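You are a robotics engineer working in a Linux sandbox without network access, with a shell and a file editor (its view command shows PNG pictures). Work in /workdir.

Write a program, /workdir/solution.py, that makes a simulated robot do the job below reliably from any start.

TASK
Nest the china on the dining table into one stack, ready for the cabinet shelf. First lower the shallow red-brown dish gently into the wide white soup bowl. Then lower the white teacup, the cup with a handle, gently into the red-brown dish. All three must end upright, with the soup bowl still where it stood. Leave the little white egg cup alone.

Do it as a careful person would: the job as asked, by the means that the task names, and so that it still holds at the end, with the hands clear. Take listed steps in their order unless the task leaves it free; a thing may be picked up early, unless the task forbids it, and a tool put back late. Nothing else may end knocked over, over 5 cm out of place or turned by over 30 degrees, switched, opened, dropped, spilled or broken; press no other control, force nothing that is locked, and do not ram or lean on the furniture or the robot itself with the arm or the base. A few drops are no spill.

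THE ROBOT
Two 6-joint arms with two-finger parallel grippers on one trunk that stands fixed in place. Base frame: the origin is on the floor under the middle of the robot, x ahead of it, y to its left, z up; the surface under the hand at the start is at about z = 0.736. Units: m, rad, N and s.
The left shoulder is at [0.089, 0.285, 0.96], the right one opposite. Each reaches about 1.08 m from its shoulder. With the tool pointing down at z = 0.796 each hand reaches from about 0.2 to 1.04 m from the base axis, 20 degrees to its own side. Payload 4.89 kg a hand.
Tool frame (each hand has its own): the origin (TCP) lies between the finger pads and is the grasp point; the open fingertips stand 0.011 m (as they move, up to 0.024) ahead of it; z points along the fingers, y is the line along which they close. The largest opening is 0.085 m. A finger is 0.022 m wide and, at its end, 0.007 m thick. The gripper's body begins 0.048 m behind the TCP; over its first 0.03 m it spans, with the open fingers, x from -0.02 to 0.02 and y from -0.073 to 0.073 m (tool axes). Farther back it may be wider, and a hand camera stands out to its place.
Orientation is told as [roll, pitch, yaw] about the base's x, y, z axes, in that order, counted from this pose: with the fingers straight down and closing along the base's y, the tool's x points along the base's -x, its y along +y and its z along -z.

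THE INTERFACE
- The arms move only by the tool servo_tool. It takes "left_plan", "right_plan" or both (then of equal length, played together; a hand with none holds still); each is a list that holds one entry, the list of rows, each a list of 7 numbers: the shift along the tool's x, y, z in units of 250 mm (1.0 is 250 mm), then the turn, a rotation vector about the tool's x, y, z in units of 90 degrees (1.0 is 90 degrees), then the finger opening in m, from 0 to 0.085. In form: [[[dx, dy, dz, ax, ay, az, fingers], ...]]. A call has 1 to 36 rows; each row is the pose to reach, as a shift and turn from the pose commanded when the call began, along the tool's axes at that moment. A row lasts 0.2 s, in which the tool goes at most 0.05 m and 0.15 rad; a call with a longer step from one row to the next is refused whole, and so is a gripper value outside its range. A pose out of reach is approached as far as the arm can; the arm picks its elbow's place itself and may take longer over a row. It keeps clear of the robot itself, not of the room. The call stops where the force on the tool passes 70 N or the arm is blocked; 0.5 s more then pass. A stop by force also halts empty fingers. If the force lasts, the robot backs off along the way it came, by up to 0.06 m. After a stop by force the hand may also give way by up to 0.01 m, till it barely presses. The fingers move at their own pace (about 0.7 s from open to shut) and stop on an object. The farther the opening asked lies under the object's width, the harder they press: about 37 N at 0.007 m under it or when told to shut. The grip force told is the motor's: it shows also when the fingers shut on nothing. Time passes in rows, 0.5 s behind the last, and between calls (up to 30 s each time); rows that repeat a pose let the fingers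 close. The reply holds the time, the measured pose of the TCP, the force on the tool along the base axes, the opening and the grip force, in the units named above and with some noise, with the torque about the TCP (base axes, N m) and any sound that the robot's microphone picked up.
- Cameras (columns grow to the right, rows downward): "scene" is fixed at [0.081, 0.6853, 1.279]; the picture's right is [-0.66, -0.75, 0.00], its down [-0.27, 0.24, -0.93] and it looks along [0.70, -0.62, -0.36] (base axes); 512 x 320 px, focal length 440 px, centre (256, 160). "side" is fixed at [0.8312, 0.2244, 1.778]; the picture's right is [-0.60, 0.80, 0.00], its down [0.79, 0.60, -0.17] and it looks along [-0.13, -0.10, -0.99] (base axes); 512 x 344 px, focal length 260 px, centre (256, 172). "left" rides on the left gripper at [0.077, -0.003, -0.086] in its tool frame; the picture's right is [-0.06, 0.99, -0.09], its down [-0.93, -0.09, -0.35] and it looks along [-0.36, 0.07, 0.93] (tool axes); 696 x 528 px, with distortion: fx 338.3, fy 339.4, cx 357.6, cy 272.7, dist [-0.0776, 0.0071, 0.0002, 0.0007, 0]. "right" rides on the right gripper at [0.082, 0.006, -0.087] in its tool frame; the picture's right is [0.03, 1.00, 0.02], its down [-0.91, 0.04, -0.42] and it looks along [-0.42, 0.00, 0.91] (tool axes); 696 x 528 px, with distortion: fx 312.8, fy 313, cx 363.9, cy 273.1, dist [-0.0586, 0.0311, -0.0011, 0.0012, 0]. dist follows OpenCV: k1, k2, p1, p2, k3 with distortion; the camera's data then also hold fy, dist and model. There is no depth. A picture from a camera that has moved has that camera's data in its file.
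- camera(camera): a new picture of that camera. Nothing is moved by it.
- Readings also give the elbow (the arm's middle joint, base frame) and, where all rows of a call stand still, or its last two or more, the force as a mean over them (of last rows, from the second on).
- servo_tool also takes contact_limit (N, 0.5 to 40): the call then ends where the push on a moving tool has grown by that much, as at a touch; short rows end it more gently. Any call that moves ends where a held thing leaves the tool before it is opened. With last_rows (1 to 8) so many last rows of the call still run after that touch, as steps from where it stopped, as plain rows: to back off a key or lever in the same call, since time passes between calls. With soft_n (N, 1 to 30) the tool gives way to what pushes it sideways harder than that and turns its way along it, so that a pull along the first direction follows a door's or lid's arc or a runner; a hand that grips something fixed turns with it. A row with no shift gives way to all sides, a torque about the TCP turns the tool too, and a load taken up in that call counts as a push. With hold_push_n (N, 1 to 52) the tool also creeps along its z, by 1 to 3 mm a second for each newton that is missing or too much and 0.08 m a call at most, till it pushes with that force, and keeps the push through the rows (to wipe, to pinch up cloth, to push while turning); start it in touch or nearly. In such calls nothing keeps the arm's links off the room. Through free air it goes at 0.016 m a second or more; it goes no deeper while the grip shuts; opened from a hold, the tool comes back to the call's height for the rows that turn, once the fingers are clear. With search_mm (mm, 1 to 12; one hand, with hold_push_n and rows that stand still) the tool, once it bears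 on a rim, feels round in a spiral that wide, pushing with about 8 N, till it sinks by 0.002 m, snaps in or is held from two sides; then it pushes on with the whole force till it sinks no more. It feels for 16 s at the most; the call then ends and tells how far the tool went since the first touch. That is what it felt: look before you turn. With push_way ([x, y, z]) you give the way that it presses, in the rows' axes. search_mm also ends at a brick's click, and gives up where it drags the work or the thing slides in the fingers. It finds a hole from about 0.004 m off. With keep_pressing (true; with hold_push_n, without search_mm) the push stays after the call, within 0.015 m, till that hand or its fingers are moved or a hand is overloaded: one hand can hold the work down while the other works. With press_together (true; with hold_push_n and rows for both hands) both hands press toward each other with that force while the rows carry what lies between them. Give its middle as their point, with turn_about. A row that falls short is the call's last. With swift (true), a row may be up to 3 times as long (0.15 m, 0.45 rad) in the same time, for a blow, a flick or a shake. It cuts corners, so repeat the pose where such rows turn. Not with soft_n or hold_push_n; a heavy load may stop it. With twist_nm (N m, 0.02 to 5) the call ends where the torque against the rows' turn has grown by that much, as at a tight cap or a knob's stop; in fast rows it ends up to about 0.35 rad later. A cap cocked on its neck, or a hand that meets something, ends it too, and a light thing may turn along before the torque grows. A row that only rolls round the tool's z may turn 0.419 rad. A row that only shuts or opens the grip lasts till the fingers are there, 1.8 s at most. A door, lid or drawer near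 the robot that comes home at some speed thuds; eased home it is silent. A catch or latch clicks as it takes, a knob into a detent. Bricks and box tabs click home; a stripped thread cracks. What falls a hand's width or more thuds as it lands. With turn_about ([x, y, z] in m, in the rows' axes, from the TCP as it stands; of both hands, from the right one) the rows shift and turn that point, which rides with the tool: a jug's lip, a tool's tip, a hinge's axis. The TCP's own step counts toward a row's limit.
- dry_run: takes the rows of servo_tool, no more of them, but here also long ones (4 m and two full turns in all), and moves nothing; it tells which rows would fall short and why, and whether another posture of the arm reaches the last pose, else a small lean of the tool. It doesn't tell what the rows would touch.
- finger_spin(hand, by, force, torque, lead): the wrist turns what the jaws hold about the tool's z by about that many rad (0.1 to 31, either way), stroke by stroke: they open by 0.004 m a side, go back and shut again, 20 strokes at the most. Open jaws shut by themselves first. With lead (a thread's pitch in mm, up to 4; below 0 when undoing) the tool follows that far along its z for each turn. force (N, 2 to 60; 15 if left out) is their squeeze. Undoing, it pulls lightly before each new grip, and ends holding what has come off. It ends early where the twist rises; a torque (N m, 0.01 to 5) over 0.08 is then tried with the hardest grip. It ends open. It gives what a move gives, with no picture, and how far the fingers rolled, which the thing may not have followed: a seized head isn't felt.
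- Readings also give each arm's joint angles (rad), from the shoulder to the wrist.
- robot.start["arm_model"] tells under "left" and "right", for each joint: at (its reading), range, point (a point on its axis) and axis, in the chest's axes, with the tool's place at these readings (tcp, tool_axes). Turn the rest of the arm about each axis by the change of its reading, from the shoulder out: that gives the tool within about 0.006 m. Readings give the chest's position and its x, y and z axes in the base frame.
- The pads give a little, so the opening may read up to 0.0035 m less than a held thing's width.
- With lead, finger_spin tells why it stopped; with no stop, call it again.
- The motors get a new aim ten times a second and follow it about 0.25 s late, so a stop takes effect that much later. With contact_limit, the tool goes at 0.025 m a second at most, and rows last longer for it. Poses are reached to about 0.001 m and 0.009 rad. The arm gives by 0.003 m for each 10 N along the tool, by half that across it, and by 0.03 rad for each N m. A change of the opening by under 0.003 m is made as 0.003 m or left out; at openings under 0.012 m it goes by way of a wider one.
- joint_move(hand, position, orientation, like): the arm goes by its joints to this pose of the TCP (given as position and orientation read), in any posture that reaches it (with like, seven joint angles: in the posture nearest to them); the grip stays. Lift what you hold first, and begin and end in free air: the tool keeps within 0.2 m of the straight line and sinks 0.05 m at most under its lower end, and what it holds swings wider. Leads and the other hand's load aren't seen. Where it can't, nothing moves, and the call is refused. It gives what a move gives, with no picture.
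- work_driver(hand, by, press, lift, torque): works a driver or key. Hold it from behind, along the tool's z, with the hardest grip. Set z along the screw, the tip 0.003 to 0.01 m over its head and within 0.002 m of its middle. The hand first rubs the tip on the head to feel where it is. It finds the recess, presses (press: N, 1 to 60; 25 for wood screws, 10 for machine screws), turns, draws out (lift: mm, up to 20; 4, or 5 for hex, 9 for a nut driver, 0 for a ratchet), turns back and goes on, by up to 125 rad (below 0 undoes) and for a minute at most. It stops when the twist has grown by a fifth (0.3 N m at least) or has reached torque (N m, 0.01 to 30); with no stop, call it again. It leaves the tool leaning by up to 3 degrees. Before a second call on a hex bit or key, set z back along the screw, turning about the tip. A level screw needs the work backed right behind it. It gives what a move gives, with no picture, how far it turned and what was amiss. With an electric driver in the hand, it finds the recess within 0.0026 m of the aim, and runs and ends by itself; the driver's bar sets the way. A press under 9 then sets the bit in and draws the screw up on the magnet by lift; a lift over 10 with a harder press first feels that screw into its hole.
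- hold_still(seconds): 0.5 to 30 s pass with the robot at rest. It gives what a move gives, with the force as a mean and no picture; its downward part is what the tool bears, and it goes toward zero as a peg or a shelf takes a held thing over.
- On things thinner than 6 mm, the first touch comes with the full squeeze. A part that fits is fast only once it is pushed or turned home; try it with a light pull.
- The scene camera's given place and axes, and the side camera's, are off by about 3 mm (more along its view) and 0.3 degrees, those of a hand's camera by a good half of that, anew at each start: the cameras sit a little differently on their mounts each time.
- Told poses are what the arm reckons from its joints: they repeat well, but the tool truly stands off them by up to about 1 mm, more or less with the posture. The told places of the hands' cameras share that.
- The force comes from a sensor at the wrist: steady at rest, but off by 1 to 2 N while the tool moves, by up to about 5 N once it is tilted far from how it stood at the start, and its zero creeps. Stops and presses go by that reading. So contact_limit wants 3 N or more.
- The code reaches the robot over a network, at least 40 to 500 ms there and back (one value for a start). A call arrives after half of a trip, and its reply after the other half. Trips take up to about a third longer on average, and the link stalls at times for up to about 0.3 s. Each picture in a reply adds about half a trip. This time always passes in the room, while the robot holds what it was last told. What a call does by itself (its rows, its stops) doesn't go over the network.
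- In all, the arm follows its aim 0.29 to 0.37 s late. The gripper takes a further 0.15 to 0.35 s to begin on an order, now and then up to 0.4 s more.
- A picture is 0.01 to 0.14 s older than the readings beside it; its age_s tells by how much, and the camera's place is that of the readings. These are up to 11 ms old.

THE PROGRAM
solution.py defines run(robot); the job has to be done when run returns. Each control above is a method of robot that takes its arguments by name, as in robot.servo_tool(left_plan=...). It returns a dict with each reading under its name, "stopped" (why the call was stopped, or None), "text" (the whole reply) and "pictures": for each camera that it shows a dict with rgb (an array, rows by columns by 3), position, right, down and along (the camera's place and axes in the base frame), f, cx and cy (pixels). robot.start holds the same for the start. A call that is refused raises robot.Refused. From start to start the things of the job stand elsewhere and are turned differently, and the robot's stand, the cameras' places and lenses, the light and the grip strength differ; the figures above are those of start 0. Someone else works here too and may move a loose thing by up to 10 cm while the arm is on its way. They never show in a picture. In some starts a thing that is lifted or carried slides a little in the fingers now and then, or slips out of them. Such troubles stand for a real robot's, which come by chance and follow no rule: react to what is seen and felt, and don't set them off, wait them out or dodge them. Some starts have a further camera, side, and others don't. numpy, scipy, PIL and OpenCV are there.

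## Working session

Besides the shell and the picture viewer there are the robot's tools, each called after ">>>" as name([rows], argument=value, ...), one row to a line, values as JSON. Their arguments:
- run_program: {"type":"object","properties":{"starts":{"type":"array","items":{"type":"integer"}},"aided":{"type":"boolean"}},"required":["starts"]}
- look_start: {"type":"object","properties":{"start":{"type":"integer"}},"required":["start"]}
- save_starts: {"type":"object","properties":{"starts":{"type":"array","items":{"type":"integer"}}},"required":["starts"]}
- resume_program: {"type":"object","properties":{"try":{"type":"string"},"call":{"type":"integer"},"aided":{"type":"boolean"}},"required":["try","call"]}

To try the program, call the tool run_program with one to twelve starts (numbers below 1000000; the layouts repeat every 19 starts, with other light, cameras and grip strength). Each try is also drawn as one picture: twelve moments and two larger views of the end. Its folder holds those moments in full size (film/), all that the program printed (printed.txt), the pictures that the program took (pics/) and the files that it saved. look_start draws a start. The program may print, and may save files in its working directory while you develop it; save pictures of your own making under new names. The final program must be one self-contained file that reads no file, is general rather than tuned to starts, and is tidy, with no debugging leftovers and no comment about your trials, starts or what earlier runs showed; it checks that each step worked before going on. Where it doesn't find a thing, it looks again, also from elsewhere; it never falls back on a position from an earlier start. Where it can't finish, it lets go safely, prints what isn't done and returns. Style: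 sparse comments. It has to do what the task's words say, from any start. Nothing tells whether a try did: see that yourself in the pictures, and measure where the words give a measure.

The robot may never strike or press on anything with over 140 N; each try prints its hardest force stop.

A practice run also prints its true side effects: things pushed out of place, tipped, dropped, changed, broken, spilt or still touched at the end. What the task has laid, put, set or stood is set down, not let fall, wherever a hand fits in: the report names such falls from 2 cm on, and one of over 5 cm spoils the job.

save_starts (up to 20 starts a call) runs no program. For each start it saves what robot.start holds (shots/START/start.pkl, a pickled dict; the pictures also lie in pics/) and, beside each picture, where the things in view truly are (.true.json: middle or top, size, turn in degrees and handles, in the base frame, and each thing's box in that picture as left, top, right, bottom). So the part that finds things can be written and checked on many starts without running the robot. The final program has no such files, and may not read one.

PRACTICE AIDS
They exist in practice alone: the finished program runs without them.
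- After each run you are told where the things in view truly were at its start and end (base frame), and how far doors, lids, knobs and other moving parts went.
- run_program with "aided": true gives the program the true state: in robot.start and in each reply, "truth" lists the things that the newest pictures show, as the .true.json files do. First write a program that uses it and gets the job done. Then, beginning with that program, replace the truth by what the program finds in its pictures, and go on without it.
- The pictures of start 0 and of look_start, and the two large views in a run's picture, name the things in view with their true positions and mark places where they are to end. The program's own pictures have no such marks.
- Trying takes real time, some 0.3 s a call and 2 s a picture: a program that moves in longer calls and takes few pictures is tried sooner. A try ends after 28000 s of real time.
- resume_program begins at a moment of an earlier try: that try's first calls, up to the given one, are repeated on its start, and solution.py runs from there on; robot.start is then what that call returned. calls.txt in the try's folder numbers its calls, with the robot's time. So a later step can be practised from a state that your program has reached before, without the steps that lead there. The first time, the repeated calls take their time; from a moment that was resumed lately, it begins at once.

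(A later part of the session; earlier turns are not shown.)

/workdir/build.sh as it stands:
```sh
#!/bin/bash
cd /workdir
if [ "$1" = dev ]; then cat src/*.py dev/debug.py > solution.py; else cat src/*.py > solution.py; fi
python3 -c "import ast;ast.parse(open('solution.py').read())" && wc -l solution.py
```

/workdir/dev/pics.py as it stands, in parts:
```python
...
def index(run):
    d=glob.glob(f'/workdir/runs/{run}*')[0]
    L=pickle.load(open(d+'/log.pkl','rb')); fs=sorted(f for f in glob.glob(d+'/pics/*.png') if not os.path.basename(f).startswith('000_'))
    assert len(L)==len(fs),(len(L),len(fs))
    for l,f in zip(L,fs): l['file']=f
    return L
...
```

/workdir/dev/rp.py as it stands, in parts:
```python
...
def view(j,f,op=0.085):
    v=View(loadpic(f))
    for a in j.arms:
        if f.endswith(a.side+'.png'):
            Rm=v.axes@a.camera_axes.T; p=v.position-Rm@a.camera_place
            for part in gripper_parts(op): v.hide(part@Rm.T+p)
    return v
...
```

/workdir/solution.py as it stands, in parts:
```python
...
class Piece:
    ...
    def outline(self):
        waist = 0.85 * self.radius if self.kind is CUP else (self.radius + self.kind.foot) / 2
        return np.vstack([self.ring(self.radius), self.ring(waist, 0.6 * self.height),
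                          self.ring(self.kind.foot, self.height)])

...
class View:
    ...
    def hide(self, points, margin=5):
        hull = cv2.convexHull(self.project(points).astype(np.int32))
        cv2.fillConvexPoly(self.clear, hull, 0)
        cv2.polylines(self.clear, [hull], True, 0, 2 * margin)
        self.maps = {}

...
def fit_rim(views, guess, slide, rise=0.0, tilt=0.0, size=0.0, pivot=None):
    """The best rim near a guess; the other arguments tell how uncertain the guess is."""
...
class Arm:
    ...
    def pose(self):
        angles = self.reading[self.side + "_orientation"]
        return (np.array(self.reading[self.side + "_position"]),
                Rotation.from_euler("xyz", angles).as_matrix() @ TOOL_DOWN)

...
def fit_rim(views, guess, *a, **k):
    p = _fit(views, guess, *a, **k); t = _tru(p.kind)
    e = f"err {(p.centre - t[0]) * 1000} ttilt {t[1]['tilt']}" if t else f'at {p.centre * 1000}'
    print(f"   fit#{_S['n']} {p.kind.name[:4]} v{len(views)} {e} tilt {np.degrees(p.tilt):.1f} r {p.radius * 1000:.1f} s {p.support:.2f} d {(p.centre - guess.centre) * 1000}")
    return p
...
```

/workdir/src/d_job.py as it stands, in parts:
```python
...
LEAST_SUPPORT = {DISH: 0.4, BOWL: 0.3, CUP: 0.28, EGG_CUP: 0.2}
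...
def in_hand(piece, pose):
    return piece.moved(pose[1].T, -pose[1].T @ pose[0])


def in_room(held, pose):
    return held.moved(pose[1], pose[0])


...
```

```bash
cd /workdir && cat src/c_arm.py
```

```text
def between(start, end, step, angle_step=0.1):
    """Evenly spaced poses from one pose (position, rotation) to another."""
    twist = turn_vector(end[1] @ start[1].T)
    count = int(max(1, np.ceil(np.linalg.norm(end[0] - start[0]) / step),
                    np.ceil(np.linalg.norm(twist) / angle_step)))
    return [(start[0] + share * (end[0] - start[0]), turn(share * twist) @ start[1])
            for share in np.arange(1, count + 1) / count]


def shifted(pose, shift):
    return pose[0] + shift, pose[1]


def backed(pose, distance):
    return shifted(pose, -distance * pose[1][:, 2])


def clearance(points, radii, piece):
    """The least distance between a set of balls and a piece."""
    local = (points - piece.centre) @ piece.frame
    profile = np.column_stack([np.hypot(local[:, 0], local[:, 1]), local[:, 2]])
    if piece.kind in (DISH, BOWL):
        rim = np.array([piece.radius - piece.kind.wall / 2, 0.0])
        wall = np.array([piece.kind.foot, -piece.height]) - rim
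        share = np.clip((profile - rim) @ wall / (wall @ wall), 0, 1)
        distance = np.linalg.norm(profile - rim - share[:, None] * wall, axis=1) - piece.kind.wall / 2
    else:
        radius = max(piece.radius, piece.kind.radius) + (HANDLE_REACH if piece.kind is CUP else 0.003)
        beyond = np.column_stack([profile[:, 0] - radius,
                                  np.maximum(profile[:, 1], -piece.height - profile[:, 1])])
        distance = np.linalg.norm(np.maximum(beyond, 0), axis=1)
    return np.min(distance - radii)


class Arm:
    """Kinematics, motion and camera of one arm."""

    def __init__(self, robot, side):
        self.robot, self.side, self.reading = robot, side, robot.start
        self.grip = WIDE_OPEN
        self.glare = 0.0
        model = robot.start["arm_model"][side]
        chest, origin = np.array(robot.start["chest axes"]), np.array(robot.start["chest position"])
        self.live = np.linalg.norm(model["axis"], axis=1) > 0.5
        self.home = np.array(model["at"])[self.live]
        self.limits = np.array(model["range"])[self.live]
        self.axes = unit(np.array(model["axis"])[self.live] @ chest)
        self.points = np.array(model["point"])[self.live] @ chest + origin
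        self.home_pose = (np.array(model["tcp"]) @ chest + origin,
                          Rotation.from_matrix((np.array(model["tool_axes"]) @ chest).T).as_matrix())
        self.base = self.points[0]
        camera = View(robot.start["pictures"][side])
        position, rotation = self.pose
        self.camera_place = (camera.position - position) @ rotation
        self.camera_axes = rotation.T @ camera.axes

    @property
    def pose(self):
        angles = self.reading[self.side + "_orientation"]
        return (np.array(self.reading[self.side + "_position"]),
                Rotation.from_euler("xyz", angles).as_matrix() @ TOOL_DOWN)

    @property
    def joints(self):
        return np.array(self.reading[self.side + "_joint angles"])[self.live]

    @property
    def opening(self):
        return self.reading[self.side + "_opening"]

    def forward(self, joints):
        rotation, shift, axes, points = np.eye(3), np.zeros(3), [], []
        turns = turn(self.axes * (joints - self.home)[:, None])
        for axis, point, step in zip(self.axes, self.points, turns):
            axes.append(rotation @ axis)
            points.append(rotation @ point + shift)
            shift = shift + rotation @ (point - step @ point)
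            rotation = rotation @ step
        pose = rotation @ self.home_pose[0] + shift, rotation @ self.home_pose[1]
        return pose, np.array(axes), np.array(points)

    def solve(self, pose):
        """Joint angles for a pose, well clear of limits and singular postures, or None."""
        position, rotation = pose
        if np.linalg.norm(position - self.base) > REACH:
            return None
        joints = self.home.copy()
        joints[0] += self.axes[0, 2] * (bearing(position - self.base)
                                        - bearing(self.home_pose[0] - self.base))
        for _ in range(25):
            (at, turned), axes, points = self.forward(joints)
            error = np.r_[position - at, 0.25 * (rotation[:, 2] - turned[:, 2])]
            if np.linalg.norm(error) < 5e-4:
                break
            slope = np.hstack([np.cross(axes, at - points), 0.25 * np.cross(axes, turned[:, 2])])[:5]
            step = np.linalg.solve(slope @ slope.T + 1e-4 * np.eye(5), slope @ error)
            joints[:5] += step * min(1, 0.5 / np.abs(step).max())
            joints[2] = max(joints[2], 0.1)
        else:
            return None
        joints[5] = (joints[5] + turn_vector(rotation @ turned.T) @ axes[5] + np.pi) % (2 * np.pi) - np.pi
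        inside = np.all((joints > self.limits[:, 0] + 0.1) & (joints < self.limits[:, 1] - 0.1))
        return joints if inside and abs(joints[4] - np.pi / 2) < 1.2 and joints[3] > 0.2 else None

    def solve_path(self, poses):
        """Joint angles along a path that the arm can follow without a jump, or None."""
        path = []
        for pose in poses:
            joints = self.solve(pose)
            if joints is None or (path and np.abs(joints - path[-1]).max() > 1.5):
                return None
            path.append(joints)
        return path

    @staticmethod
    def strain(joints):
        return (6 * max(0, 0.7 - joints[2]) ** 2 + 2 * max(0, abs(joints[4] - np.pi / 2) - 0.6) ** 2
                + 2 * max(0, 0.9 - joints[3]) ** 2 + 2 * max(0, abs(joints[5]) - 2.6) ** 2)

    def body(self, joints, opening):
        """Balls (centres, radii) that cover the hand, its camera and the forearm."""
        (position, rotation), _, points = self.forward(joints)
        dots = np.vstack([((2 * part[:, None] + part) / 3).reshape(-1, 3)
                          for part in gripper_parts(opening)])
        balls = np.array([[0, 0, -0.1], [0, 0, -0.15], [0, 0, -0.2], [0, 0, -0.24],
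                          self.camera_place - 0.012 * self.camera_axes[:, 2]])
        links = [points[4], *(points[3] + share * (points[2] - points[3]) for share in (0, 0.2, 0.4))]
        centres = np.vstack([np.vstack([dots, balls]) @ rotation.T + position, links])
        return centres, np.r_[np.zeros(len(dots)), 0.045, 0.045, 0.05, 0.06, 0.035, [0.06] * 4]

    def lowest(self, joints, opening):
        centres, radii = self.body(joints, opening)
        return np.min(centres[:, 2] - radii)

    def room(self, joints, opening, pieces):
        centres, radii = self.body(joints, opening)
        return min((clearance(centres, radii, piece) for piece in pieces), default=np.inf)

    def follow(self, poses, **options):
        """Run through poses, a row each. Returns the reason of a stop, if there was one."""
        for first in range(0, len(poses), 24):
            position, rotation = self.pose
            part = poses[first:first + 24]
            rows = [[*((p - position) @ rotation / 0.25).tolist(),
                     *(turn_vector(rotation.T @ r) / (np.pi / 2)).tolist(), float(self.grip)]
                    for p, r in part]
            try:
                self.reading = self.robot.servo_tool(**{self.side + "_plan": [rows]}, **options)
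            except self.robot.Refused as refusal:
                raise Trouble(f"the {self.side} arm's move was refused: {refusal}")
            if self.reading["stopped"]:
                return self.reading["stopped"]
            position, rotation = self.pose
            if (np.linalg.norm(position - part[-1][0]) > 0.009
                    or np.linalg.norm(turn_vector(rotation.T @ part[-1][1])) > 0.05):
                raise Trouble(f"the {self.side} arm fell short of its aim")
        return None

    def run_through(self, poses):
        stop = self.follow(poses + poses[-1:])
        if stop:
            raise Trouble(f"the {self.side} arm was stopped: {stop}")

    def go(self, *poses, step=0.025):
        path = [self.pose]
        for pose in poses:
            path += between(path[-1], pose, step)
        self.run_through(path[1:])

    def feel(self, pose, step, force):
        """Go slowly in a straight line. True if something was touched on the way."""
        return bool(self.follow(between(self.pose, pose, step), contact_limit=force))

        self.grip = opening
        self.follow([self.pose] * 5)

    def travel(self, pose, floor):
        """Swing to a pose by the joints, arching so that the hand stays above the floor level."""
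        goal, start = self.solve(pose), self.joints
        if goal is None:
            raise Trouble(f"the {self.side} arm cannot reach its aim")
        floor = min(floor, self.lowest(start, self.grip), self.lowest(goal, self.grip)) - 0.005
        shares = np.linspace(0, 1, 121)[:, None]
        for arch in np.arange(0, 0.7, 0.1):
            path = start + shares * (goal - start) - arch * np.sin(np.pi * shares) * [0, 1, 0, 0, 0, 0]
            if min(self.lowest(joints, self.grip) for joints in path[::6]) >= floor:
                break
        poses, last = [], self.pose
        for nearer, ahead in zip(path[1:], [*path[2:], goal]):
            position, rotation = self.forward(ahead)[0]
            if (np.linalg.norm(position - last[0]) > 0.038
                    or np.linalg.norm(turn_vector(rotation.T @ last[1])) > 0.12):
                poses += between(last, self.forward(nearer)[0], 0.042, 0.13)
                last = poses[-1]
        self.run_through(poses + between(last, pose, 0.042, 0.13))

    def viewpoint(self, target, azimuth, slant, distance, floor):
        """The handiest pose that shows the target in the picture's part above the fingers."""
        ray = np.sin(slant) * heading(azimuth) - np.cos(slant) * UP
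        in_tool = self.camera_axes @ unit(np.array([0.0, -0.3, 1.0]))
        upright = turn_onto(TOOL_DOWN @ in_tool, ray) @ TOOL_DOWN
        options = []
        for roll in np.radians(np.arange(0, 360, 20)):
            rotation = turn(roll * ray) @ upright
            pose = target - distance * ray - rotation @ self.camera_place, rotation
            joints = self.solve(pose)
            if joints is not None and self.lowest(joints, self.grip) > floor:
                options.append((self.strain(joints) + 0.2 * np.linalg.norm(joints - self.joints), pose))
        return min(options, key=itemgetter(0))[1] if options else None

    def look(self):
        view = View(self.robot.camera(camera=self.side)["pictures"][self.side])
        self.glare = max(self.glare, view.glare.mean())
        position, rotation = self.pose
        for part in gripper_parts(self.opening):
            view.hide(part @ rotation.T + position)
        return view
```

```bash
cd /workdir && cat src/d_job.py
```

```text
Grasp = namedtuple("Grasp", "arm azimuth lean skew flip gap")
UNDER = {DISH: BOWL, CUP: DISH}
LEAST_SUPPORT = {DISH: 0.4, BOWL: 0.3, CUP: 0.28, EGG_CUP: 0.2}
CLOSE_VIEWS = ([(0.9, 0.6, 0.27), (0.6, 0.7, 0.3), (0.4, 0.8, 0.36)],
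               [(-0.9, 0.6, 0.27), (-0.6, 0.7, 0.3), (-0.4, 0.8, 0.36)],
               list(product([0.0], (0.0, 0.2, 0.4, 0.6), (0.24, 0.3))))
DISH_SEAT = 0.021
STANDOFF = 0.045
EMPTY_GRIP = 0.001
ATTEMPTS = 10


def grasp_pose(piece, grasp):
    """The tool pose that pinches the wall.

    A lean swings the tool within the wall's plane. A skew swings it out of that plane, for more
    reach; the piece then tilts into line with the fingers as they shut.
    """
    kind, lean = piece.kind, grasp.lean
    out = piece.frame @ heading(grasp.azimuth)
    tangent = np.cross(piece.axis, out)
    across = grasp.flip * (np.cos(kind.flare) * out - np.sin(kind.flare) * piece.axis)
    down = -np.sin(kind.flare) * out - np.cos(kind.flare) * piece.axis
    ahead = np.cos(lean) * down + np.sin(lean) * tangent
    centring = np.sin(lean) * (kind.pinch - 0.011 * abs(np.tan(lean))) / 2
    middle = (piece.centre + (piece.radius - kind.wall / 2) * out - centring * tangent
              + kind.pinch / 2 * ahead)
    rotation = turn(grasp.skew * tangent) @ np.column_stack([np.cross(across, ahead), across, ahead])
    return middle + (kind.pinch / 2 - TIP_AHEAD) * rotation[:, 2], rotation


def as_held(piece, grasp):
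    return in_hand(piece, grasp_pose(piece, grasp._replace(skew=0.0)))


def possible_grasps(arm, piece):
    kind, spare = piece.kind, REACH - apart(piece.centre, arm.base)
    if spare < -piece.radius:
        return []
    leans = [0, 20, -20] if kind is DISH else [0, *range(15, 56, 10), *range(-55, -14, 10)]
    slants = [(lean, 0) for lean in leans]
    if kind is CUP and spare < 0.06:
        slants += product((0, 15, -15, 30, -30), (30, 40, 48))
    azimuths = range(0, 360, 5 if spare < 0.06 else 15)
    return [Grasp(arm, azimuth, lean, skew, flip, kind.gap + kind.pinch * np.tan(skew))
            for azimuth, (lean, skew), flip in product(np.radians(azimuths), np.radians(slants), (1, -1))]


def poor_sight(arm, pose, piece):
    """A cost for poses from which the hand's camera sees the rim too nearly edge-on."""
    return 3 * max(0, 0.45 - unit(pose[0] + pose[1] @ arm.camera_place - piece.centre) @ piece.axis)


def in_hand(piece, pose):
    return piece.moved(pose[1].T, -pose[1].T @ pose[0])


def in_room(held, pose):
    return held.moved(pose[1], pose[0])


def holding_pose(held, rotation, centre):
    return centre - rotation @ held.centre, rotation


def levelled(held, rotation, yaw=0.0):
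    return turn(yaw * UP) @ turn_onto(rotation @ held.axis, UP) @ rotation


class Job:
    def __init__(self, robot):
        self.robot = robot
        self.arms = [Arm(robot, side) for side in SIDES]
        self.fixed_cameras = [name for name in robot.start["pictures"] if name not in SIDES]
        self.active = None
        self.table = TABLE_ABOUT
        self.pieces = {}
        self.held = None
        self.last_touched = {}
        self.taken_from = {}
        self.failed_grasps = []
        self.surveys = 0

    @property
    def safe_level(self):
        return self.table + 0.11

    def others(self, *kinds):
        return [piece for kind, piece in self.pieces.items() if kind not in kinds]

    def rise(self, arm):
        missing = self.safe_level - arm.lowest(arm.joints, arm.opening)
        if missing > 0.005:
            arm.go(shifted(arm.pose, missing * UP), step=0.015)

    def park(self, arm):
        self.rise(arm)
        outward = np.sign(arm.base[1])
        place = np.array([arm.base[0] + 0.38, arm.base[1] + 0.1 * outward, self.table + 0.33])
        arm.travel((place, TOOL_DOWN), self.safe_level)

    def use(self, arm):
        """One arm works at a time; the other waits at its own side."""
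        if arm is not self.active:
            for other in self.arms:
                if other is not arm and self.active in (None, other):
                    self.park(other)
            self.active = arm
        self.rise(arm)

    def fixed_views(self):
        return [View(self.robot.camera(camera=name)["pictures"][name]) for name in self.fixed_cameras]

    def view_from(self, arm, target, choices):
        """Look at the target from the first of (azimuth, slant, distance) that the arm reaches."""
        for azimuth, slant, distance in choices:
            pose = arm.viewpoint(target, bearing(target - arm.base) + azimuth, slant, distance,
                                 self.safe_level)
            if pose is not None:
                self.use(arm)
                arm.travel(pose, self.safe_level)
                return [arm.look()]
        return []

    def overview(self):
        """Pictures of the whole table, each time from somewhere else."""
        swing = (0.0, 0.4, -0.4)[self.surveys % 3]
        self.surveys += 1
        views = []
        for arm in sorted(self.arms[::-1], key=lambda arm: arm is not self.active):
            arm.grip = WIDE_OPEN
            for x, y, slant in ((0.5, 0.1, 0.3), (0.92, 0.2, 0.55), (0.86, 0.48, 0.45)):
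                target = np.array([x, y * np.sign(arm.base[1]), self.table])
                views += self.view_from(arm, target, [(swing, slant, 0.5), (0.0, slant, 0.5)])
        return views + self.fixed_views()

    def support(self, kind):
        return self.pieces[kind].support if kind in self.pieces else 0.8 * LEAST_SUPPORT[kind]

    def note(self, views, guesses, tilt=0.0):
        """Keep the best fitting of some guesses, if it fits well enough."""
        for guess in guesses:
            kind, piece = guess.kind, fit_rim(views, guess, 0.004, 0.003, tilt, 0.02 * guess.radius)
            if piece.support > self.support(kind) and not (kind is CUP and red_inside(views, piece)):
                self.pieces[kind] = piece

    def note_if_tipped(self, views, kind):
        """Where a piece does not show clearly as standing, look for it lying near its last place."""
        if kind in self.last_touched and self.support(kind) < 1.1 * LEAST_SUPPORT[kind]:
            spot = np.r_[self.last_touched[kind][:2], self.table]
            near = self.close_views(spot + 0.1 * UP)
            mask(near, self.others(kind))
            self.note(views + near, search_tipped(views + near, kind, spot, 0.22), 0.12)

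    def survey(self):
        for _ in range(2):
            self.pieces = {}
            attempt(self.find_pieces, self.overview())
            if len(self.pieces) == len(LEAST_SUPPORT):
                break

    def rim_heights(self, kind, below, above):
        return self.table + kind.height + np.arange(-below, above + 0.001, 0.006)

    def find_pieces(self, views):
        """Find the pieces roughly, on the table or in the stack."""
        self.note(views, search(views, DISH, self.rim_heights(DISH, 0.018, 0.036), 2), 0.1)
        self.note_if_tipped(views, DISH)
        dish = self.piece(DISH)
        if not red_inside(views, dish):
            more = views + self.close_views(dish.centre)
            self.note(more, search_tipped(more, CUP, dish.floor, 0.08), 0.12)
        mask(views, self.others())
        self.note(views, search(views, BOWL, self.rim_heights(BOWL, 0.018, 0.018), 3))
        self.table = self.piece(BOWL).centre[2] - BOWL.height
        for kind in (CUP, EGG_CUP):
            free = [piece for piece in search(views, kind, self.rim_heights(kind, 0.006, 0.006), 12)
                    if all(apart(piece.centre, other.centre) > 0.8 * (piece.radius + other.radius)
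                           for other in self.others(kind))]
            self.note(views, free[:2])
            self.note_if_tipped(views, kind)

    def piece(self, kind):
        if kind not in self.pieces:
            raise Trouble(f"the {kind.name} was not found")
        return self.pieces[kind]

    def close_views(self, point):
        """Pictures from both sides and from above, by the nearer hand unless its camera is dazzled."""
        views = []
        for arm in sorted(self.arms, key=lambda arm: apart(point, arm.base) + arm.glare
                          - 0.05 * (arm is self.active)):
            for choices in CLOSE_VIEWS:
                views += self.view_from(arm, point, choices)
            if len(views) >= 2:
                return views
        raise Trouble("a piece stands out of reach")

    def measure(self, kind, views, guess, tilt=0.0):
        piece = fit_rim(views, guess, 0.006, 0.004, tilt, 0.001)
        piece = fit_rim(views, replace(piece, radius=guess.radius), 0.003, 0.003, tilt / 2, 0.002)
        if piece.support < LEAST_SUPPORT[kind] or abs(piece.radius / kind.radius - 1) > 0.085:
            raise Trouble(f"the {kind.name} is not where it was expected")
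        self.pieces[kind] = piece
        return piece

    def inspect(self, kind):
        """Measure a piece from close by."""
        guess = self.piece(kind)
        views = self.close_views(guess.centre)
        piece = self.measure(kind, views, guess, 0.1 if guess.tilt > 0 else 0.0)
        if kind is CUP:
            piece.handle = find_handle(views, piece)

    def inspect_stack(self):
        """Measure the soup bowl and what lies in it, from the top down."""
        centre = self.piece(BOWL).centre
        views = self.close_views(centre)
        for kind in (CUP, DISH, BOWL):
            if kind in self.pieces and apart(self.pieces[kind].centre, centre) < 0.06:
                mask(views, [self.measure(kind, views, self.pieces[kind], 0.0 if kind is BOWL else 0.15)])
        self.table = self.pieces[BOWL].centre[2] - self.pieces[BOWL].height

    def track(self, view, kind):
        """Update a piece's place from one new picture; under glare, the fixed cameras may vouch for it."""
        known = self.pieces[kind]
        piece = fit_rim([view], known, 0.004, size=0.001)
        if piece.support >= LEAST_SUPPORT[kind]:
            self.pieces[kind] = replace(piece, radius=known.radius)
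        elif view.glare.mean() < 0.1 or all(fit_rim([fixed], known, 0.003).support < LEAST_SUPPORT[kind]
                                            for fixed in self.fixed_views()):
            raise Trouble(f"the {kind.name} has moved")
        return self.pieces[kind]

    def seat(self, piece):
        """Where the piece's rim centre belongs in the stack."""
        if piece.kind is DISH:
            bowl = self.pieces[BOWL]
            return bowl.centre + (DISH_SEAT + piece.height - bowl.height) * UP
        return self.pieces[DISH].floor + piece.height * UP

    def nested(self, kind):
        if kind not in self.pieces or UNDER[kind] not in self.pieces:
            return False
        piece = self.pieces[kind]
        seat = self.seat(piece)
        return (apart(piece.centre, seat) < 0.02 and abs(piece.centre[2] - seat[2]) < 0.01
                and piece.tilt < np.radians(25 if kind is DISH else 10))

    def carry_level(self, piece):
        """The height of the rim's centre at which the piece clears all others."""
        tallest = max(other.outline()[:, 2].max() for other in self.others(piece.kind))
        return tallest + 0.018 + piece.centre[2] - piece.outline()[:, 2].min()

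    def plan_carry(self, arm, held, start, seat):
        """The cheapest turn about the vertical with which the held piece reaches a seat."""
        hover, options = np.r_[seat[:2], self.carry_level(replace(held, axis=UP))], []
        bystanders = self.others(held.kind, BOWL) if held.kind is DISH else self.others(CUP)
        for yaw in np.radians(np.arange(-120, 121, 15)):
            rotation = levelled(held, start[1], yaw)
            joints = arm.solve(holding_pose(held, rotation, seat))
            if joints is not None:
                room = arm.room(joints, 0.02, bystanders)
                if room > 0.003:
                    cost = arm.strain(joints) + 0.15 * abs(yaw) + 30 * max(0, 0.025 - room)
                    options.append((cost, rotation))
        for cost, rotation in sorted(options, key=itemgetter(0)):
            path = [holding_pose(held, turned, centre) for centre, turned in
                    between((in_room(held, start).centre, start[1]), (hover, rotation), 0.02, 0.08)]
            if arm.solve_path([start] + path[::3] + [path[-1], holding_pose(held, rotation, seat)]):
                return cost, path
        return np.inf, None

    def grasp_cost(self, piece, grasp):
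        arm, pose = grasp.arm, grasp_pose(piece, grasp)
        near_handle = 0.0 if piece.handle is None else piece.handle @ piece.frame @ heading(grasp.azimuth)
        joints = arm.solve(pose) if near_handle < 0.8 else None
        if joints is None or arm.lowest(joints, grasp.gap) < self.table + 0.004:
            return np.inf
        room = arm.room(joints, grasp.gap, self.others(piece.kind))
        if room < 0.003:
            return np.inf
        failures = sum(failed.arm is arm and np.cos(failed.azimuth - grasp.azimuth) > 0.9
                       for kind, failed in self.failed_grasps if kind is piece.kind)
        return (arm.strain(joints) + grasp.lean ** 2 + 3 * grasp.skew + 40 * max(0, 0.03 - room)
                + max(0, near_handle, 6 * near_handle - 2.5) + poor_sight(arm, pose, piece) + 0.5 * failures
                + 0.05 * np.linalg.norm(joints - arm.joints) + 0.1 * (arm is not self.active) + 2 * arm.glare)

    def approach_poses(self, piece, grasp):
        pose = grasp_pose(piece, grasp)
        near = backed(pose, STANDOFF)
        return shifted(near, max(0.03, self.safe_level + 0.03 - near[0][2]) * UP), near, pose

    def lifted(self, piece, pose):
        return shifted(pose, max(0.02, self.carry_level(piece) - piece.centre[2]) * UP)

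    def plan_grasp(self, piece):
        grasps = [grasp for arm in self.arms for grasp in possible_grasps(arm, piece)]
        best, least = None, np.inf
        for cost, grasp in sorted(((self.grasp_cost(piece, grasp), grasp) for grasp in grasps),
                                  key=itemgetter(0))[:60]:
            if cost >= least:
                break
            arm, poses = grasp.arm, self.approach_poses(piece, grasp)
            lifted = self.lifted(piece, poses[-1])
            path = arm.solve_path([*poses, lifted])
            if path and all(arm.room(joints, grasp.gap, self.others(piece.kind)) > 0.003
                            for joints in path):
                cost += self.plan_carry(arm, as_held(piece, grasp), lifted, self.seat(piece))[0]
                if cost < least:
                    best, least = grasp, cost
        return best

    def pick(self, kind):
        piece = self.pieces[kind]
        grasp = self.plan_grasp(piece)
        if grasp is None:
            if kind is CUP and piece.tilt > np.radians(35):
                self.stand_up(piece)
            raise Trouble(f"there was no clear way to take the {kind.name}")
        arm = grasp.arm
        self.use(arm)
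        arm.grip = grasp.gap
        arm.travel(self.approach_poses(piece, grasp)[0], self.safe_level)
        piece = self.track(arm.look(), kind)
        self.failed_grasps.append((kind, grasp))
        arm.go(self.approach_poses(piece, grasp)[1], step=0.015)
        piece = self.track(arm.look(), kind)
        _, near, pose = self.approach_poses(piece, grasp)
        arm.go(near)
        self.last_touched[kind] = piece.centre
        try:
            if arm.feel(pose, 0.004, 4):
                raise Trouble(f"the fingers met something on the way to the {kind.name}")
            piece = self.track(arm.look(), kind)
            if np.linalg.norm(grasp_pose(piece, grasp)[0] - arm.pose[0]) > 0.006:
                raise Trouble(f"the {kind.name}'s wall is not between the fingers")
            arm.set_grip(0.0)
            if not EMPTY_GRIP < arm.opening < 0.016:
                raise Trouble(f"the fingers did not close on the {kind.name}'s wall")
        except Trouble:
            arm.set_grip(grasp.gap)
            arm.go(near, step=0.01)
            raise
        self.taken_from.setdefault(kind, piece.centre)
        self.held = as_held(piece, grasp)
        arm.go(self.lifted(piece, arm.pose), step=0.01)

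    def check_hold(self):
        """Measure how the piece now sits in the fingers. Returns the view past it."""
        arm, kind = self.active, self.held.kind
        view = arm.look()
        if arm.opening < EMPTY_GRIP:
            raise Trouble(f"the {kind.name} slipped out of the fingers")
        for slide, tilt in ((0.003, 0.08), (0.006, 0.25)):
            piece = fit_rim([view], in_room(self.held, arm.pose), slide, slide, tilt, 0.0005, arm.pose[0])
            if piece.support > 1.2 * LEAST_SUPPORT[kind]:
                self.held = in_hand(replace(piece, radius=self.held.radius), arm.pose)
                break
        view.hide(in_room(self.held, arm.pose).outline())
        return view

    def carry(self, seat):
        """Bring the held piece over a seat, with a check of the hold before it crosses any rim there."""
        arm = self.active
        for distance in (0.15, 0.0):
            self.check_hold()
            piece = in_room(self.held, arm.pose)
            sag = self.carry_level(piece) - piece.centre[2]
            if sag > 0.005:
                arm.go(shifted(arm.pose, sag * UP), step=0.01)
            path = self.plan_carry(arm, self.held, arm.pose, seat)[1]
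            if path is None:
                raise Trouble(f"the arm cannot carry the {self.held.kind.name} to its place")
            arm.run_through([pose for pose in path
                             if apart(in_room(self.held, pose).centre, seat) >= distance])

    def sight_seat(self):
        """Check on the lower piece, with a step aside if the hand hides too much of it."""
        arm, under = self.active, self.pieces[UNDER[self.held.kind]]
        view, rim = self.check_hold(), under.ring(under.radius, count=72)
        steps = [np.zeros(3)] + [distance * heading(angle) for distance in (0.03, 0.06, 0.09)
                                 for angle in np.radians(np.arange(0, 360, 30))]
        reachable = [step for step in steps if arm.solve(shifted(arm.pose, step)) is not None]
        step = max(reachable, default=steps[0],
                   key=lambda step: min(view.shows(rim - step), 0.33) - np.linalg.norm(step))
        if step.any():
            arm.go(shifted(arm.pose, step), step=0.015)
            view = self.check_hold()
        self.track(view, under.kind)

    def aim(self):
        """The tool pose at which the held piece, made level, should touch its seat."""
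        rotation, seat = levelled(self.held, self.active.pose[1]), self.seat(self.held)
        if self.held.kind is DISH:
            # Off centre and higher, which leaves room for the outer finger.
            seat = seat + 0.007 * heading(bearing(rotation @ self.held.centre)) + 0.009 * UP
        return holding_pose(self.held, rotation, seat)

    def descend(self, aim, height):
        """Line up over the aim and come down to a height above it, unless something is touched."""
        arm = self.active
        arm.go((np.r_[aim[0][:2], max(arm.pose[0][2], aim[0][2] + height)], aim[1]), step=0.012)
        if arm.feel(shifted(aim, height * UP), 0.004, 5):
            raise Trouble(f"the {self.held.kind.name} met something on its way down")

    def touch_down(self, aim):
        arm, name = self.active, self.held.kind.name
        touched = arm.feel(shifted(aim, -0.02 * UP), 0.0008, 3)
        if arm.opening < EMPTY_GRIP:
            raise Trouble(f"the {name} slipped out of the fingers")
        if not touched:
            raise Trouble(f"the {name} did not come to rest")
        self.pieces[self.held.kind] = in_room(self.held, arm.pose)
        self.let_go()

    def place(self):
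        under = UNDER[self.held.kind]
        self.carry(self.seat(self.held))
        self.sight_seat()
        self.descend(self.aim(), 0.025)
        view, lower = self.check_hold(), self.pieces[under]
        if view.shows(lower.ring(lower.radius, count=72)) > 0.25:
            self.track(view, under)
        self.descend(self.aim(), 0.012)
        self.touch_down(self.aim())
        self.failed_grasps.pop()

    def free_spot(self):
        """A seat on the table, between the soup bowl and the places that pieces were taken from."""
        arm, held, bowl = self.active, self.held, self.pieces[BOWL]
        options = []
        for place, share in product(self.taken_from.values(), (1.0, 0.8, 0.6)):
            seat = np.r_[(bowl.centre + share * (place - bowl.centre))[:2], self.table + held.height]
            gap = min(apart(seat, other.centre) - other.radius - held.radius
                      for other in self.others(held.kind))
            cost, path = self.plan_carry(arm, held, arm.pose, seat)
            if path and gap > 0.005:
                options.append((cost + 50 * max(0, 0.06 - gap), seat))
        if not options:
            raise Trouble(f"there is no free spot for the {held.kind.name} within reach")
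        return min(options, key=itemgetter(0))[1]

    def put_back(self):
        seat = self.free_spot()
        self.carry(seat)
        self.check_hold()
        aim = holding_pose(self.held, levelled(self.held, self.active.pose[1]), seat)
        self.descend(aim, 0.012)
        self.touch_down(aim)

    def let_go(self):
        arm, held = self.active, self.held
        if held.kind is DISH:
            inward = np.sign(held.centre[1]) * arm.pose[1][:, 1]
            arm.go(shifted(arm.pose, 0.0015 * inward))
            arm.set_grip(max(0.0125, arm.opening + 0.004))
        else:
            arm.set_grip(0.024)
        self.held = None
        arm.go(backed(arm.pose, held.kind.pinch + 0.012), step=0.002 if held.kind is DISH else 0.005)
        self.rise(arm)

    def plan_stroke(self, piece, spots):
        """An arm, and the poses with which its shut fingertips reach the spots."""
        bystanders = self.others(DISH, BOWL) if piece.kind is DISH else self.others(CUP)
        options = []
        for arm in self.arms:
            side = np.cross(heading(bearing(spots[0] - arm.base)), UP)
            for lean, yaw in product((0.0, 0.25, 0.5, 0.7, 0.9), np.radians(range(0, 360, 30))):
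                rotation = turn(lean * side) @ turn(yaw * UP) @ TOOL_DOWN
                poses = [(spot - TIP_AHEAD * rotation[:, 2], rotation) for spot in spots]
                path = arm.solve_path(poses)
                if path and all(arm.room(joints, 0.0, bystanders) > 0.01 for joints in path):
                    cost = (arm.strain(path[1]) + 2 * lean + poor_sight(arm, poses[0], piece)
                            + 0.1 * np.linalg.norm(path[0] - arm.joints))
                    options.append((cost, arm, poses))
        if not options:
            raise Trouble(f"there is no clear way to the {piece.kind.name}'s rim")
        return min(options, key=itemgetter(0))[1:]

    def stroke(self, piece, start, end):
        """Push lightly on a piece with the shut fingertips, along a short line."""
        arm, (above, first, last) = self.plan_stroke(piece, [start + 0.052 * UP, start, end])
        self.use(arm)
        arm.grip = 0.0
        arm.travel(above, self.safe_level)
        shift = self.track(arm.look(), piece.kind).centre - piece.centre
        arm.go(shifted(first, shift), step=0.01)
        arm.feel(shifted(last, shift), max(0.001, np.linalg.norm(end - start) / 24), 6)
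        self.rise(arm)

    def stand_up(self, cup):
        """Rock a lying cup back onto its foot by the top of its rim."""
        mouth, spot = heading(bearing(cup.axis)), cup.top - 0.012 * UP
        self.stroke(cup, spot + 0.04 * mouth, spot - 0.04 * mouth)

    def level_dish(self):
        """Press the high side of the dish's rim down until it sits level in the bowl."""
        for presses in range(5):
            dish = self.pieces[DISH]
            if dish.tilt < np.radians(3 + presses):
                break
            self.stroke(dish, dish.top + 0.008 * UP, np.r_[dish.top[:2], dish.centre[2]])
            self.pieces[DISH] = replace(dish, axis=UP)
            self.confirm(DISH)

    def confirm(self, *kinds):
        self.inspect_stack()
        for kind in kinds:
            if not self.nested(kind):
                raise Trouble(f"the {kind.name} does not stand in the {UNDER[kind].name}")

    def cup_in_the_way(self):
        return (apart(self.piece(CUP).centre, self.piece(DISH).centre) < 0.09
                and not (self.nested(DISH) and self.nested(CUP)))

    def work(self):
        """Do whatever part of the job is still to be done."""
        self.survey()
        self.inspect_stack()
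        if CUP in self.pieces and self.cup_in_the_way():
            self.inspect(CUP)
            self.pick(CUP)
            self.put_back()
            self.inspect_stack()
        if not self.nested(DISH):
            self.inspect(DISH)
            self.pick(DISH)
            self.place()
            self.confirm(DISH)
        if not self.nested(CUP):
            self.level_dish()
            self.inspect(CUP)
            self.pick(CUP)
            self.place()
            self.confirm(DISH, CUP)

    def set_down_here(self):
        arm = self.active
        drop = in_room(self.held, arm.pose).outline()[:, 2].min() - self.table + 0.01
        arm.feel(shifted(arm.pose, -drop * UP), 0.002, 3)
        self.let_go()

    def recover(self):
        """Set down whatever is still held, and lift the hands clear."""
        for set_down in (self.put_back, self.set_down_here):
            if self.held is not None:
                self.last_touched[self.held.kind] = in_room(self.held, self.active.pose).centre
                if self.active.opening >= EMPTY_GRIP:
                    attempt(set_down)
        self.held = None
        for arm in self.arms:
            attempt(self.rise, arm)


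def attempt(step, *arguments):
    try:
        step(*arguments)
    except Trouble as trouble:
        print(f"Trouble: {trouble}.")
        return False
    return True


def run(robot):
    job = Job(robot)
    for _ in range(ATTEMPTS):
        if attempt(job.work):
            print("Done: the dish stands in the soup bowl and the teacup in the dish.")
            break
        job.recover()
    else:
        for kind in (CUP,) if job.nested(DISH) else (DISH, CUP):
            print(f"Not done: the {kind.name} is not known to stand in the {UNDER[kind].name}.")
    for arm in job.arms:
        attempt(job.park, arm)
```

```bash
cd /workdir && cp -r src dev/src_v6 && python3 - <<'E'
p='src/d_job.py'
s=open(p).read()
old=s[s.index("        for slide, tilt in ((0.003, 0.08), (0.006, 0.25)):"):s.index("        view.hide(in_room(self.held, arm.pose).outline())")]
new='''        needed = 1.2 * LEAST_SUPPORT[kind]
        for slide, tilt in ((0.003, 0.08), (0.006, 0.25)):
            piece = fit_rim([view], in_room(self.held, arm.pose), slide, slide, tilt, 0.0005, arm.pose[0])
            if piece.support > needed:
                self.held = in_hand(replace(piece, radius=self.held.radius), arm.pose)
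                break
            needed = max(needed, piece.support + 0.08)
'''
open(p,'w').write(s.replace(old,new))
E
./build.sh && awk 'length>110' solution.py | wc -l; python3 -m pyflakes solution.py 2>&1 | head; grep -n "truth\|open(\|debug" solution.py
```

```text
1181 solution.py
0
python3.13: No module named pyflakes
```

>>> run_program(starts=[245])

```text
start 245: the program ran to its end; ended at 269 s after 115 calls; force stops 0; side effects: none; picture: runs/036_start245/film.png
truly, at the start (base frame, m): tapas dish middle [0.473, -0.105, 0.749], turned 7.0 degrees; soup bowl top [0.82, 0.118, 0.737], turned 55.0 degrees; teacup middle [1.034, 0.165, 0.763], turned 57.0 degrees; terracotta dish top [0.473, -0.105, 0.737], turned 7.0 degrees
truly, at the end (base frame, m): tapas dish middle [0.821, 0.114, 0.77], turned 1.0 degrees; soup bowl top [0.821, 0.114, 0.737], turned 52.0 degrees; teacup middle [0.829, 0.123, 0.789], turned 53.0 degrees; terracotta dish top [0.821, 0.114, 0.758], turned 1.0 degrees
Done: the dish stands in the soup bowl and the teacup in the dish.
```

>>> run_program(starts=[279,252,275,263,273,224,246,269,235,206,205])

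```text
start 279: the program ran to its end; ended at 183 s after 106 calls; force stops 0; side effects: none; picture: runs/037_start279/film.png
truly, at the start (base frame, m): tapas dish middle [0.633, 0.049, 0.755], turned 59.0 degrees; soup bowl top [0.759, 0.229, 0.743], turned 42.0 degrees; teacup middle [0.983, 0.534, 0.769], turned 113.0 degrees; terracotta dish top [0.633, 0.049, 0.743], turned 59.0 degrees
truly, at the end (base frame, m): tapas dish middle [0.761, 0.226, 0.776], turned 40.0 degrees; soup bowl top [0.759, 0.226, 0.743], turned 41.0 degrees; teacup middle [0.753, 0.236, 0.795], turned 103.0 degrees; terracotta dish top [0.761, 0.226, 0.764], turned 40.0 degrees
Done: the dish stands in the soup bowl and the teacup in the dish.

start 252: the program ran to its end; ended at 289 s after 141 calls; force stops 0; side effects: none; picture: runs/037_start252/film.png
truly, at the start (base frame, m): tapas dish middle [0.67, -0.118, 0.753], turned 57.0 degrees; soup bowl top [0.842, 0.049, 0.741], turned 27.0 degrees; teacup middle [1.001, -0.029, 0.767], turned 131.0 degrees; terracotta dish top [0.67, -0.118, 0.741], turned 57.0 degrees; soup bowl middle [0.842, 0.049, 0.762], turned 27.0 degrees
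truly, at the end (base frame, m): tapas dish middle [0.842, 0.051, 0.775], turned 73.0 degrees; soup bowl top [0.842, 0.052, 0.741], turned 28.0 degrees; teacup middle [0.833, 0.059, 0.793], turned 126.0 degrees; terracotta dish top [0.841, 0.05, 0.763], turned 73.0 degrees
Trouble: the dish has moved.
Done: the dish stands in the soup bowl and the teacup in the dish.

start 275: the program ran to its end; ended at 284 s after 150 calls; force stops 0; side effects: none; picture: runs/037_start275/film.png
truly, at the start (base frame, m): tapas dish middle [0.6, -0.013, 0.756], turned 65.0 degrees; soup bowl top [0.757, 0.157, 0.743], turned 60.0 degrees; teacup middle [0.955, 0.42, 0.77], turned 51.0 degrees; terracotta dish top [0.6, -0.013, 0.743], turned 65.0 degrees; soup bowl middle [0.757, 0.157, 0.764], turned 60.0 degrees
truly, at the end (base frame, m): tapas dish middle [0.757, 0.152, 0.777], turned 64.0 degrees; soup bowl top [0.757, 0.152, 0.743], turned 60.0 degrees; teacup middle [0.765, 0.159, 0.796], turned 45.0 degrees; terracotta dish top [0.757, 0.151, 0.765], turned 64.0 degrees
Trouble: the dish has moved.
Done: the dish stands in the soup bowl and the teacup in the dish.

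start 263: the program ran to its end; ended at 307 s after 146 calls; force stops 0; side effects: none; picture: runs/037_start263/film.png
truly, at the start (base frame, m): tapas dish middle [0.468, -0.019, 0.763], turned 161.0 degrees; soup bowl top [0.776, 0.232, 0.751], turned 58.0 degrees; teacup middle [0.875, 0.554, 0.777], turned 47.0 degrees; terracotta dish top [0.468, -0.019, 0.751], turned 161.0 degrees; soup bowl middle [0.776, 0.232, 0.772], turned 58.0 degrees
truly, at the end (base frame, m): tapas dish middle [0.77, 0.23, 0.784], turned 170.0 degrees; soup bowl top [0.771, 0.229, 0.751], turned 59.0 degrees; teacup middle [0.78, 0.236, 0.803], turned 47.0 degrees; terracotta dish top [0.77, 0.23, 0.772], turned 170.0 degrees
Trouble: the dish has moved.
Done: the dish stands in the soup bowl and the teacup in the dish.

start 273: the program ran to its end; ended at 288 s after 145 calls; force stops 0; side effects: none; picture: runs/037_start273/film.png
truly, at the start (base frame, m): tapas dish middle [0.483, -0.155, 0.76], turned 33.0 degrees; soup bowl top [0.795, 0.104, 0.748], turned 50.0 degrees; teacup middle [1.029, 0.186, 0.774], turned 58.0 degrees; terracotta dish top [0.483, -0.155, 0.748], turned 33.0 degrees; soup bowl middle [0.795, 0.104, 0.769], turned 50.0 degrees
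truly, at the end (base frame, m): tapas dish middle [0.794, 0.102, 0.781], turned 52.0 degrees; soup bowl top [0.793, 0.102, 0.748], turned 49.0 degrees; teacup middle [0.8, 0.109, 0.801], turned 58.0 degrees; terracotta dish top [0.795, 0.103, 0.769], turned 52.0 degrees
Trouble: the dish has moved.
Done: the dish stands in the soup bowl and the teacup in the dish.

start 224: the program ran to its end; ended at 172 s after 96 calls; force stops 0; side effects: none; picture: runs/037_start224/film.png
truly, at the start (base frame, m): tapas dish middle [0.672, -0.009, 0.758], turned 33.0 degrees; soup bowl top [0.82, 0.182, 0.746], turned 61.0 degrees; teacup middle [1.013, 0.134, 0.772], turned 143.0 degrees; terracotta dish top [0.672, -0.009, 0.746], turned 33.0 degrees
truly, at the end (base frame, m): tapas dish middle [0.821, 0.181, 0.779], turned 26.0 degrees; soup bowl top [0.82, 0.182, 0.746], turned 61.0 degrees; teacup middle [0.81, 0.186, 0.797], turned 141.0 degrees; terracotta dish top [0.821, 0.181, 0.766], turned 26.0 degrees
Done: the dish stands in the soup bowl and the teacup in the dish.

start 246: the program ran to its end; ended at 252 s after 108 calls; force stops 0; side effects: none; picture: runs/037_start246/film.png
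truly, at the start (base frame, m): tapas dish middle [0.456, -0.155, 0.753], turned -97.0 degrees; soup bowl top [0.824, 0.029, 0.741], turned 54.0 degrees; teacup middle [1.023, 0.086, 0.767], turned 44.0 degrees; terracotta dish top [0.456, -0.155, 0.741], turned -97.0 degrees; soup bowl middle [0.824, 0.029, 0.762], turned 54.0 degrees
truly, at the end (base frame, m): tapas dish middle [0.825, 0.034, 0.774], turned -83.0 degrees; soup bowl top [0.825, 0.035, 0.741], turned 54.0 degrees; teacup middle [0.835, 0.042, 0.793], turned 41.0 degrees; terracotta dish top [0.825, 0.033, 0.762], turned -83.0 degrees
Done: the dish stands in the soup bowl and the teacup in the dish.

start 269: the program ran to its end; ended at 298 s after 146 calls; force stops 0; side effects: none; picture: runs/037_start269/film.png
truly, at the start (base frame, m): tapas dish middle [0.406, -0.142, 0.752], turned 19.0 degrees; soup bowl top [0.766, 0.079, 0.74], turned 44.0 degrees; teacup middle [1.039, 0.34, 0.766], turned 62.0 degrees; terracotta dish top [0.406, -0.142, 0.74], turned 19.0 degrees; soup bowl middle [0.766, 0.079, 0.761], turned 44.0 degrees
truly, at the end (base frame, m): tapas dish middle [0.766, 0.082, 0.772], turned 12.0 degrees; soup bowl top [0.766, 0.081, 0.74], turned 46.0 degrees; teacup middle [0.776, 0.08, 0.791], turned 18.0 degrees; terracotta dish top [0.765, 0.082, 0.76], turned 12.0 degrees
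Trouble: the teacup has moved.
Done: the dish stands in the soup bowl and the teacup in the dish.

start 235: the program ran to its end; ended at 246 s after 114 calls; force stops 0; side effects: none; picture: runs/037_start235/film.png
truly, at the start (base frame, m): tapas dish middle [0.483, -0.155, 0.76], turned 33.0 degrees; soup bowl top [0.795, 0.104, 0.748], turned 50.0 degrees; teacup middle [1.029, 0.186, 0.774], turned 58.0 degrees; terracotta dish top [0.483, -0.155, 0.748], turned 33.0 degrees; soup bowl middle [0.795, 0.104, 0.769], turned 50.0 degrees
truly, at the end (base frame, m): tapas dish middle [0.794, 0.105, 0.781], turned 41.0 degrees; soup bowl top [0.794, 0.105, 0.748], turned 50.0 degrees; teacup middle [0.8, 0.113, 0.8], turned 58.0 degrees; terracotta dish top [0.794, 0.104, 0.769], turned 41.0 degrees
Done: the dish stands in the soup bowl and the teacup in the dish.

start 206: the program ran to its end; ended at 201 s after 109 calls; force stops 0; side effects: none; picture: runs/037_start206/film.png
truly, at the start (base frame, m): tapas dish middle [0.468, -0.019, 0.763], turned 161.0 degrees; soup bowl top [0.776, 0.232, 0.751], turned 58.0 degrees; teacup middle [0.875, 0.554, 0.777], turned 47.0 degrees; terracotta dish top [0.468, -0.019, 0.751], turned 161.0 degrees; soup bowl middle [0.776, 0.232, 0.772], turned 58.0 degrees
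truly, at the end (base frame, m): tapas dish middle [0.777, 0.232, 0.784], turned 163.0 degrees; soup bowl top [0.777, 0.232, 0.751], turned 58.0 degrees; teacup middle [0.785, 0.24, 0.803], turned 53.0 degrees; terracotta dish top [0.777, 0.232, 0.772], turned 163.0 degrees
Done: the dish stands in the soup bowl and the teacup in the dish.

start 205: the program ran to its end; ended at 229 s after 107 calls; force stops 0; side effects: none; picture: runs/037_start205/film.png
truly, at the start (base frame, m): tapas dish middle [0.672, -0.009, 0.758], turned 33.0 degrees; soup bowl top [0.82, 0.182, 0.746], turned 61.0 degrees; teacup middle [1.013, 0.134, 0.772], turned 143.0 degrees; terracotta dish top [0.672, -0.009, 0.746], turned 33.0 degrees; soup bowl middle [0.82, 0.182, 0.767], turned 61.0 degrees
truly, at the end (base frame, m): tapas dish middle [0.822, 0.183, 0.779], turned 9.0 degrees; soup bowl top [0.822, 0.184, 0.746], turned 61.0 degrees; teacup middle [0.813, 0.191, 0.798], turned 145.0 degrees; terracotta dish top [0.822, 0.182, 0.767], turned 9.0 degrees
Done: the dish stands in the soup bowl and the teacup in the dish.
```

View /workdir/runs/037_start263/film.png

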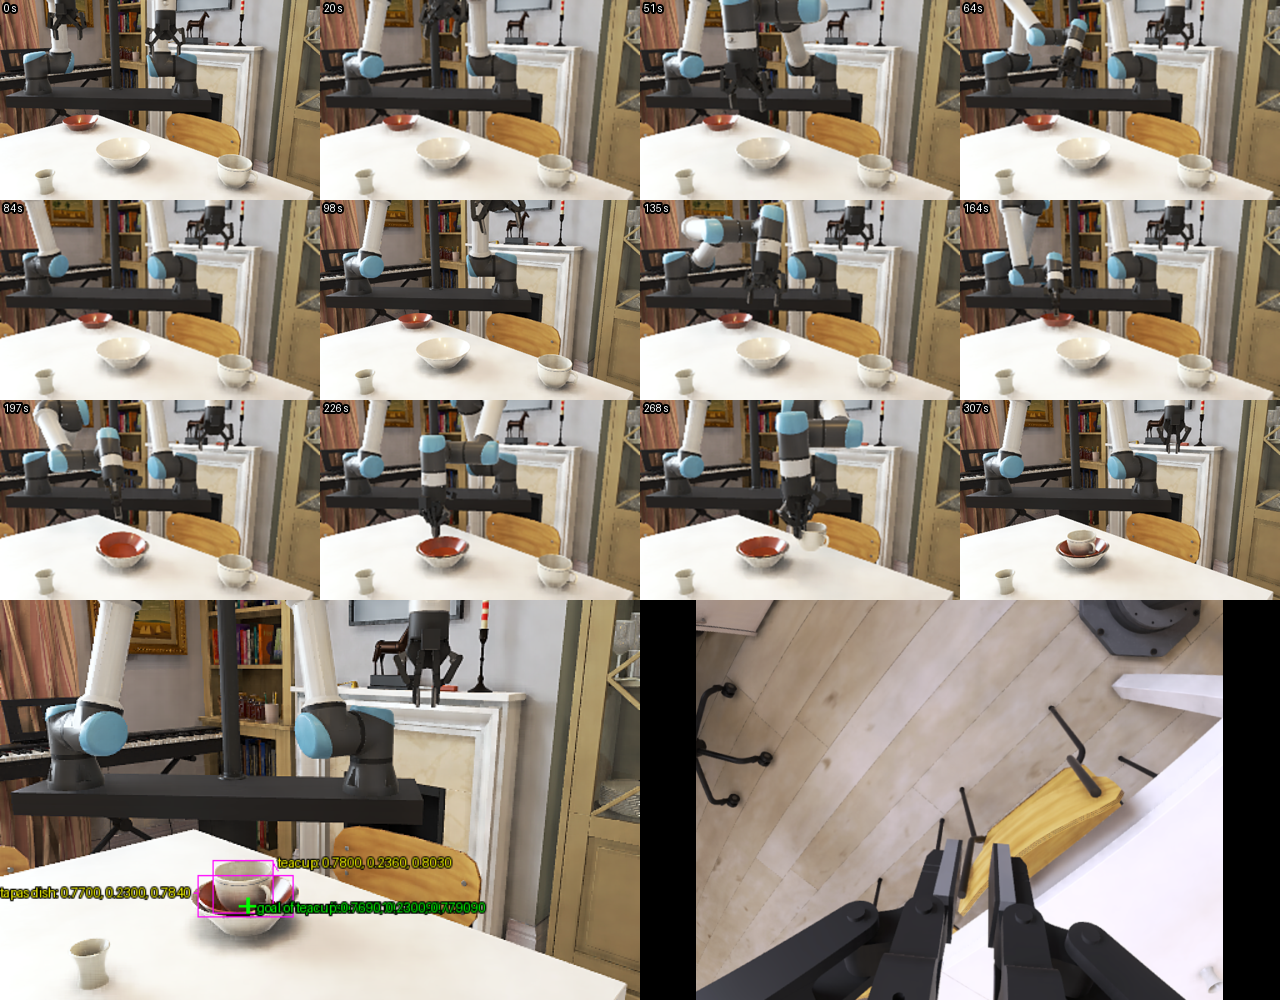

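```bash
cd /workdir && cp solution.py dev/solution_v7.py && cp -r src dev/src_v7 && ls runs/037_start263 runs/037_start263/film
```

```text
runs/037_start263:
calls.txt
film
film.png
pics
printed.txt
solution.py

runs/037_start263/film:
00_0s.png
01_20s.png
02_51s.png
03_64s.png
04_84s.png
05_98s.png
06_135s.png
07_164s.png
08_197s.png
09_226s.png
10_268s.png
11_307s.png
```

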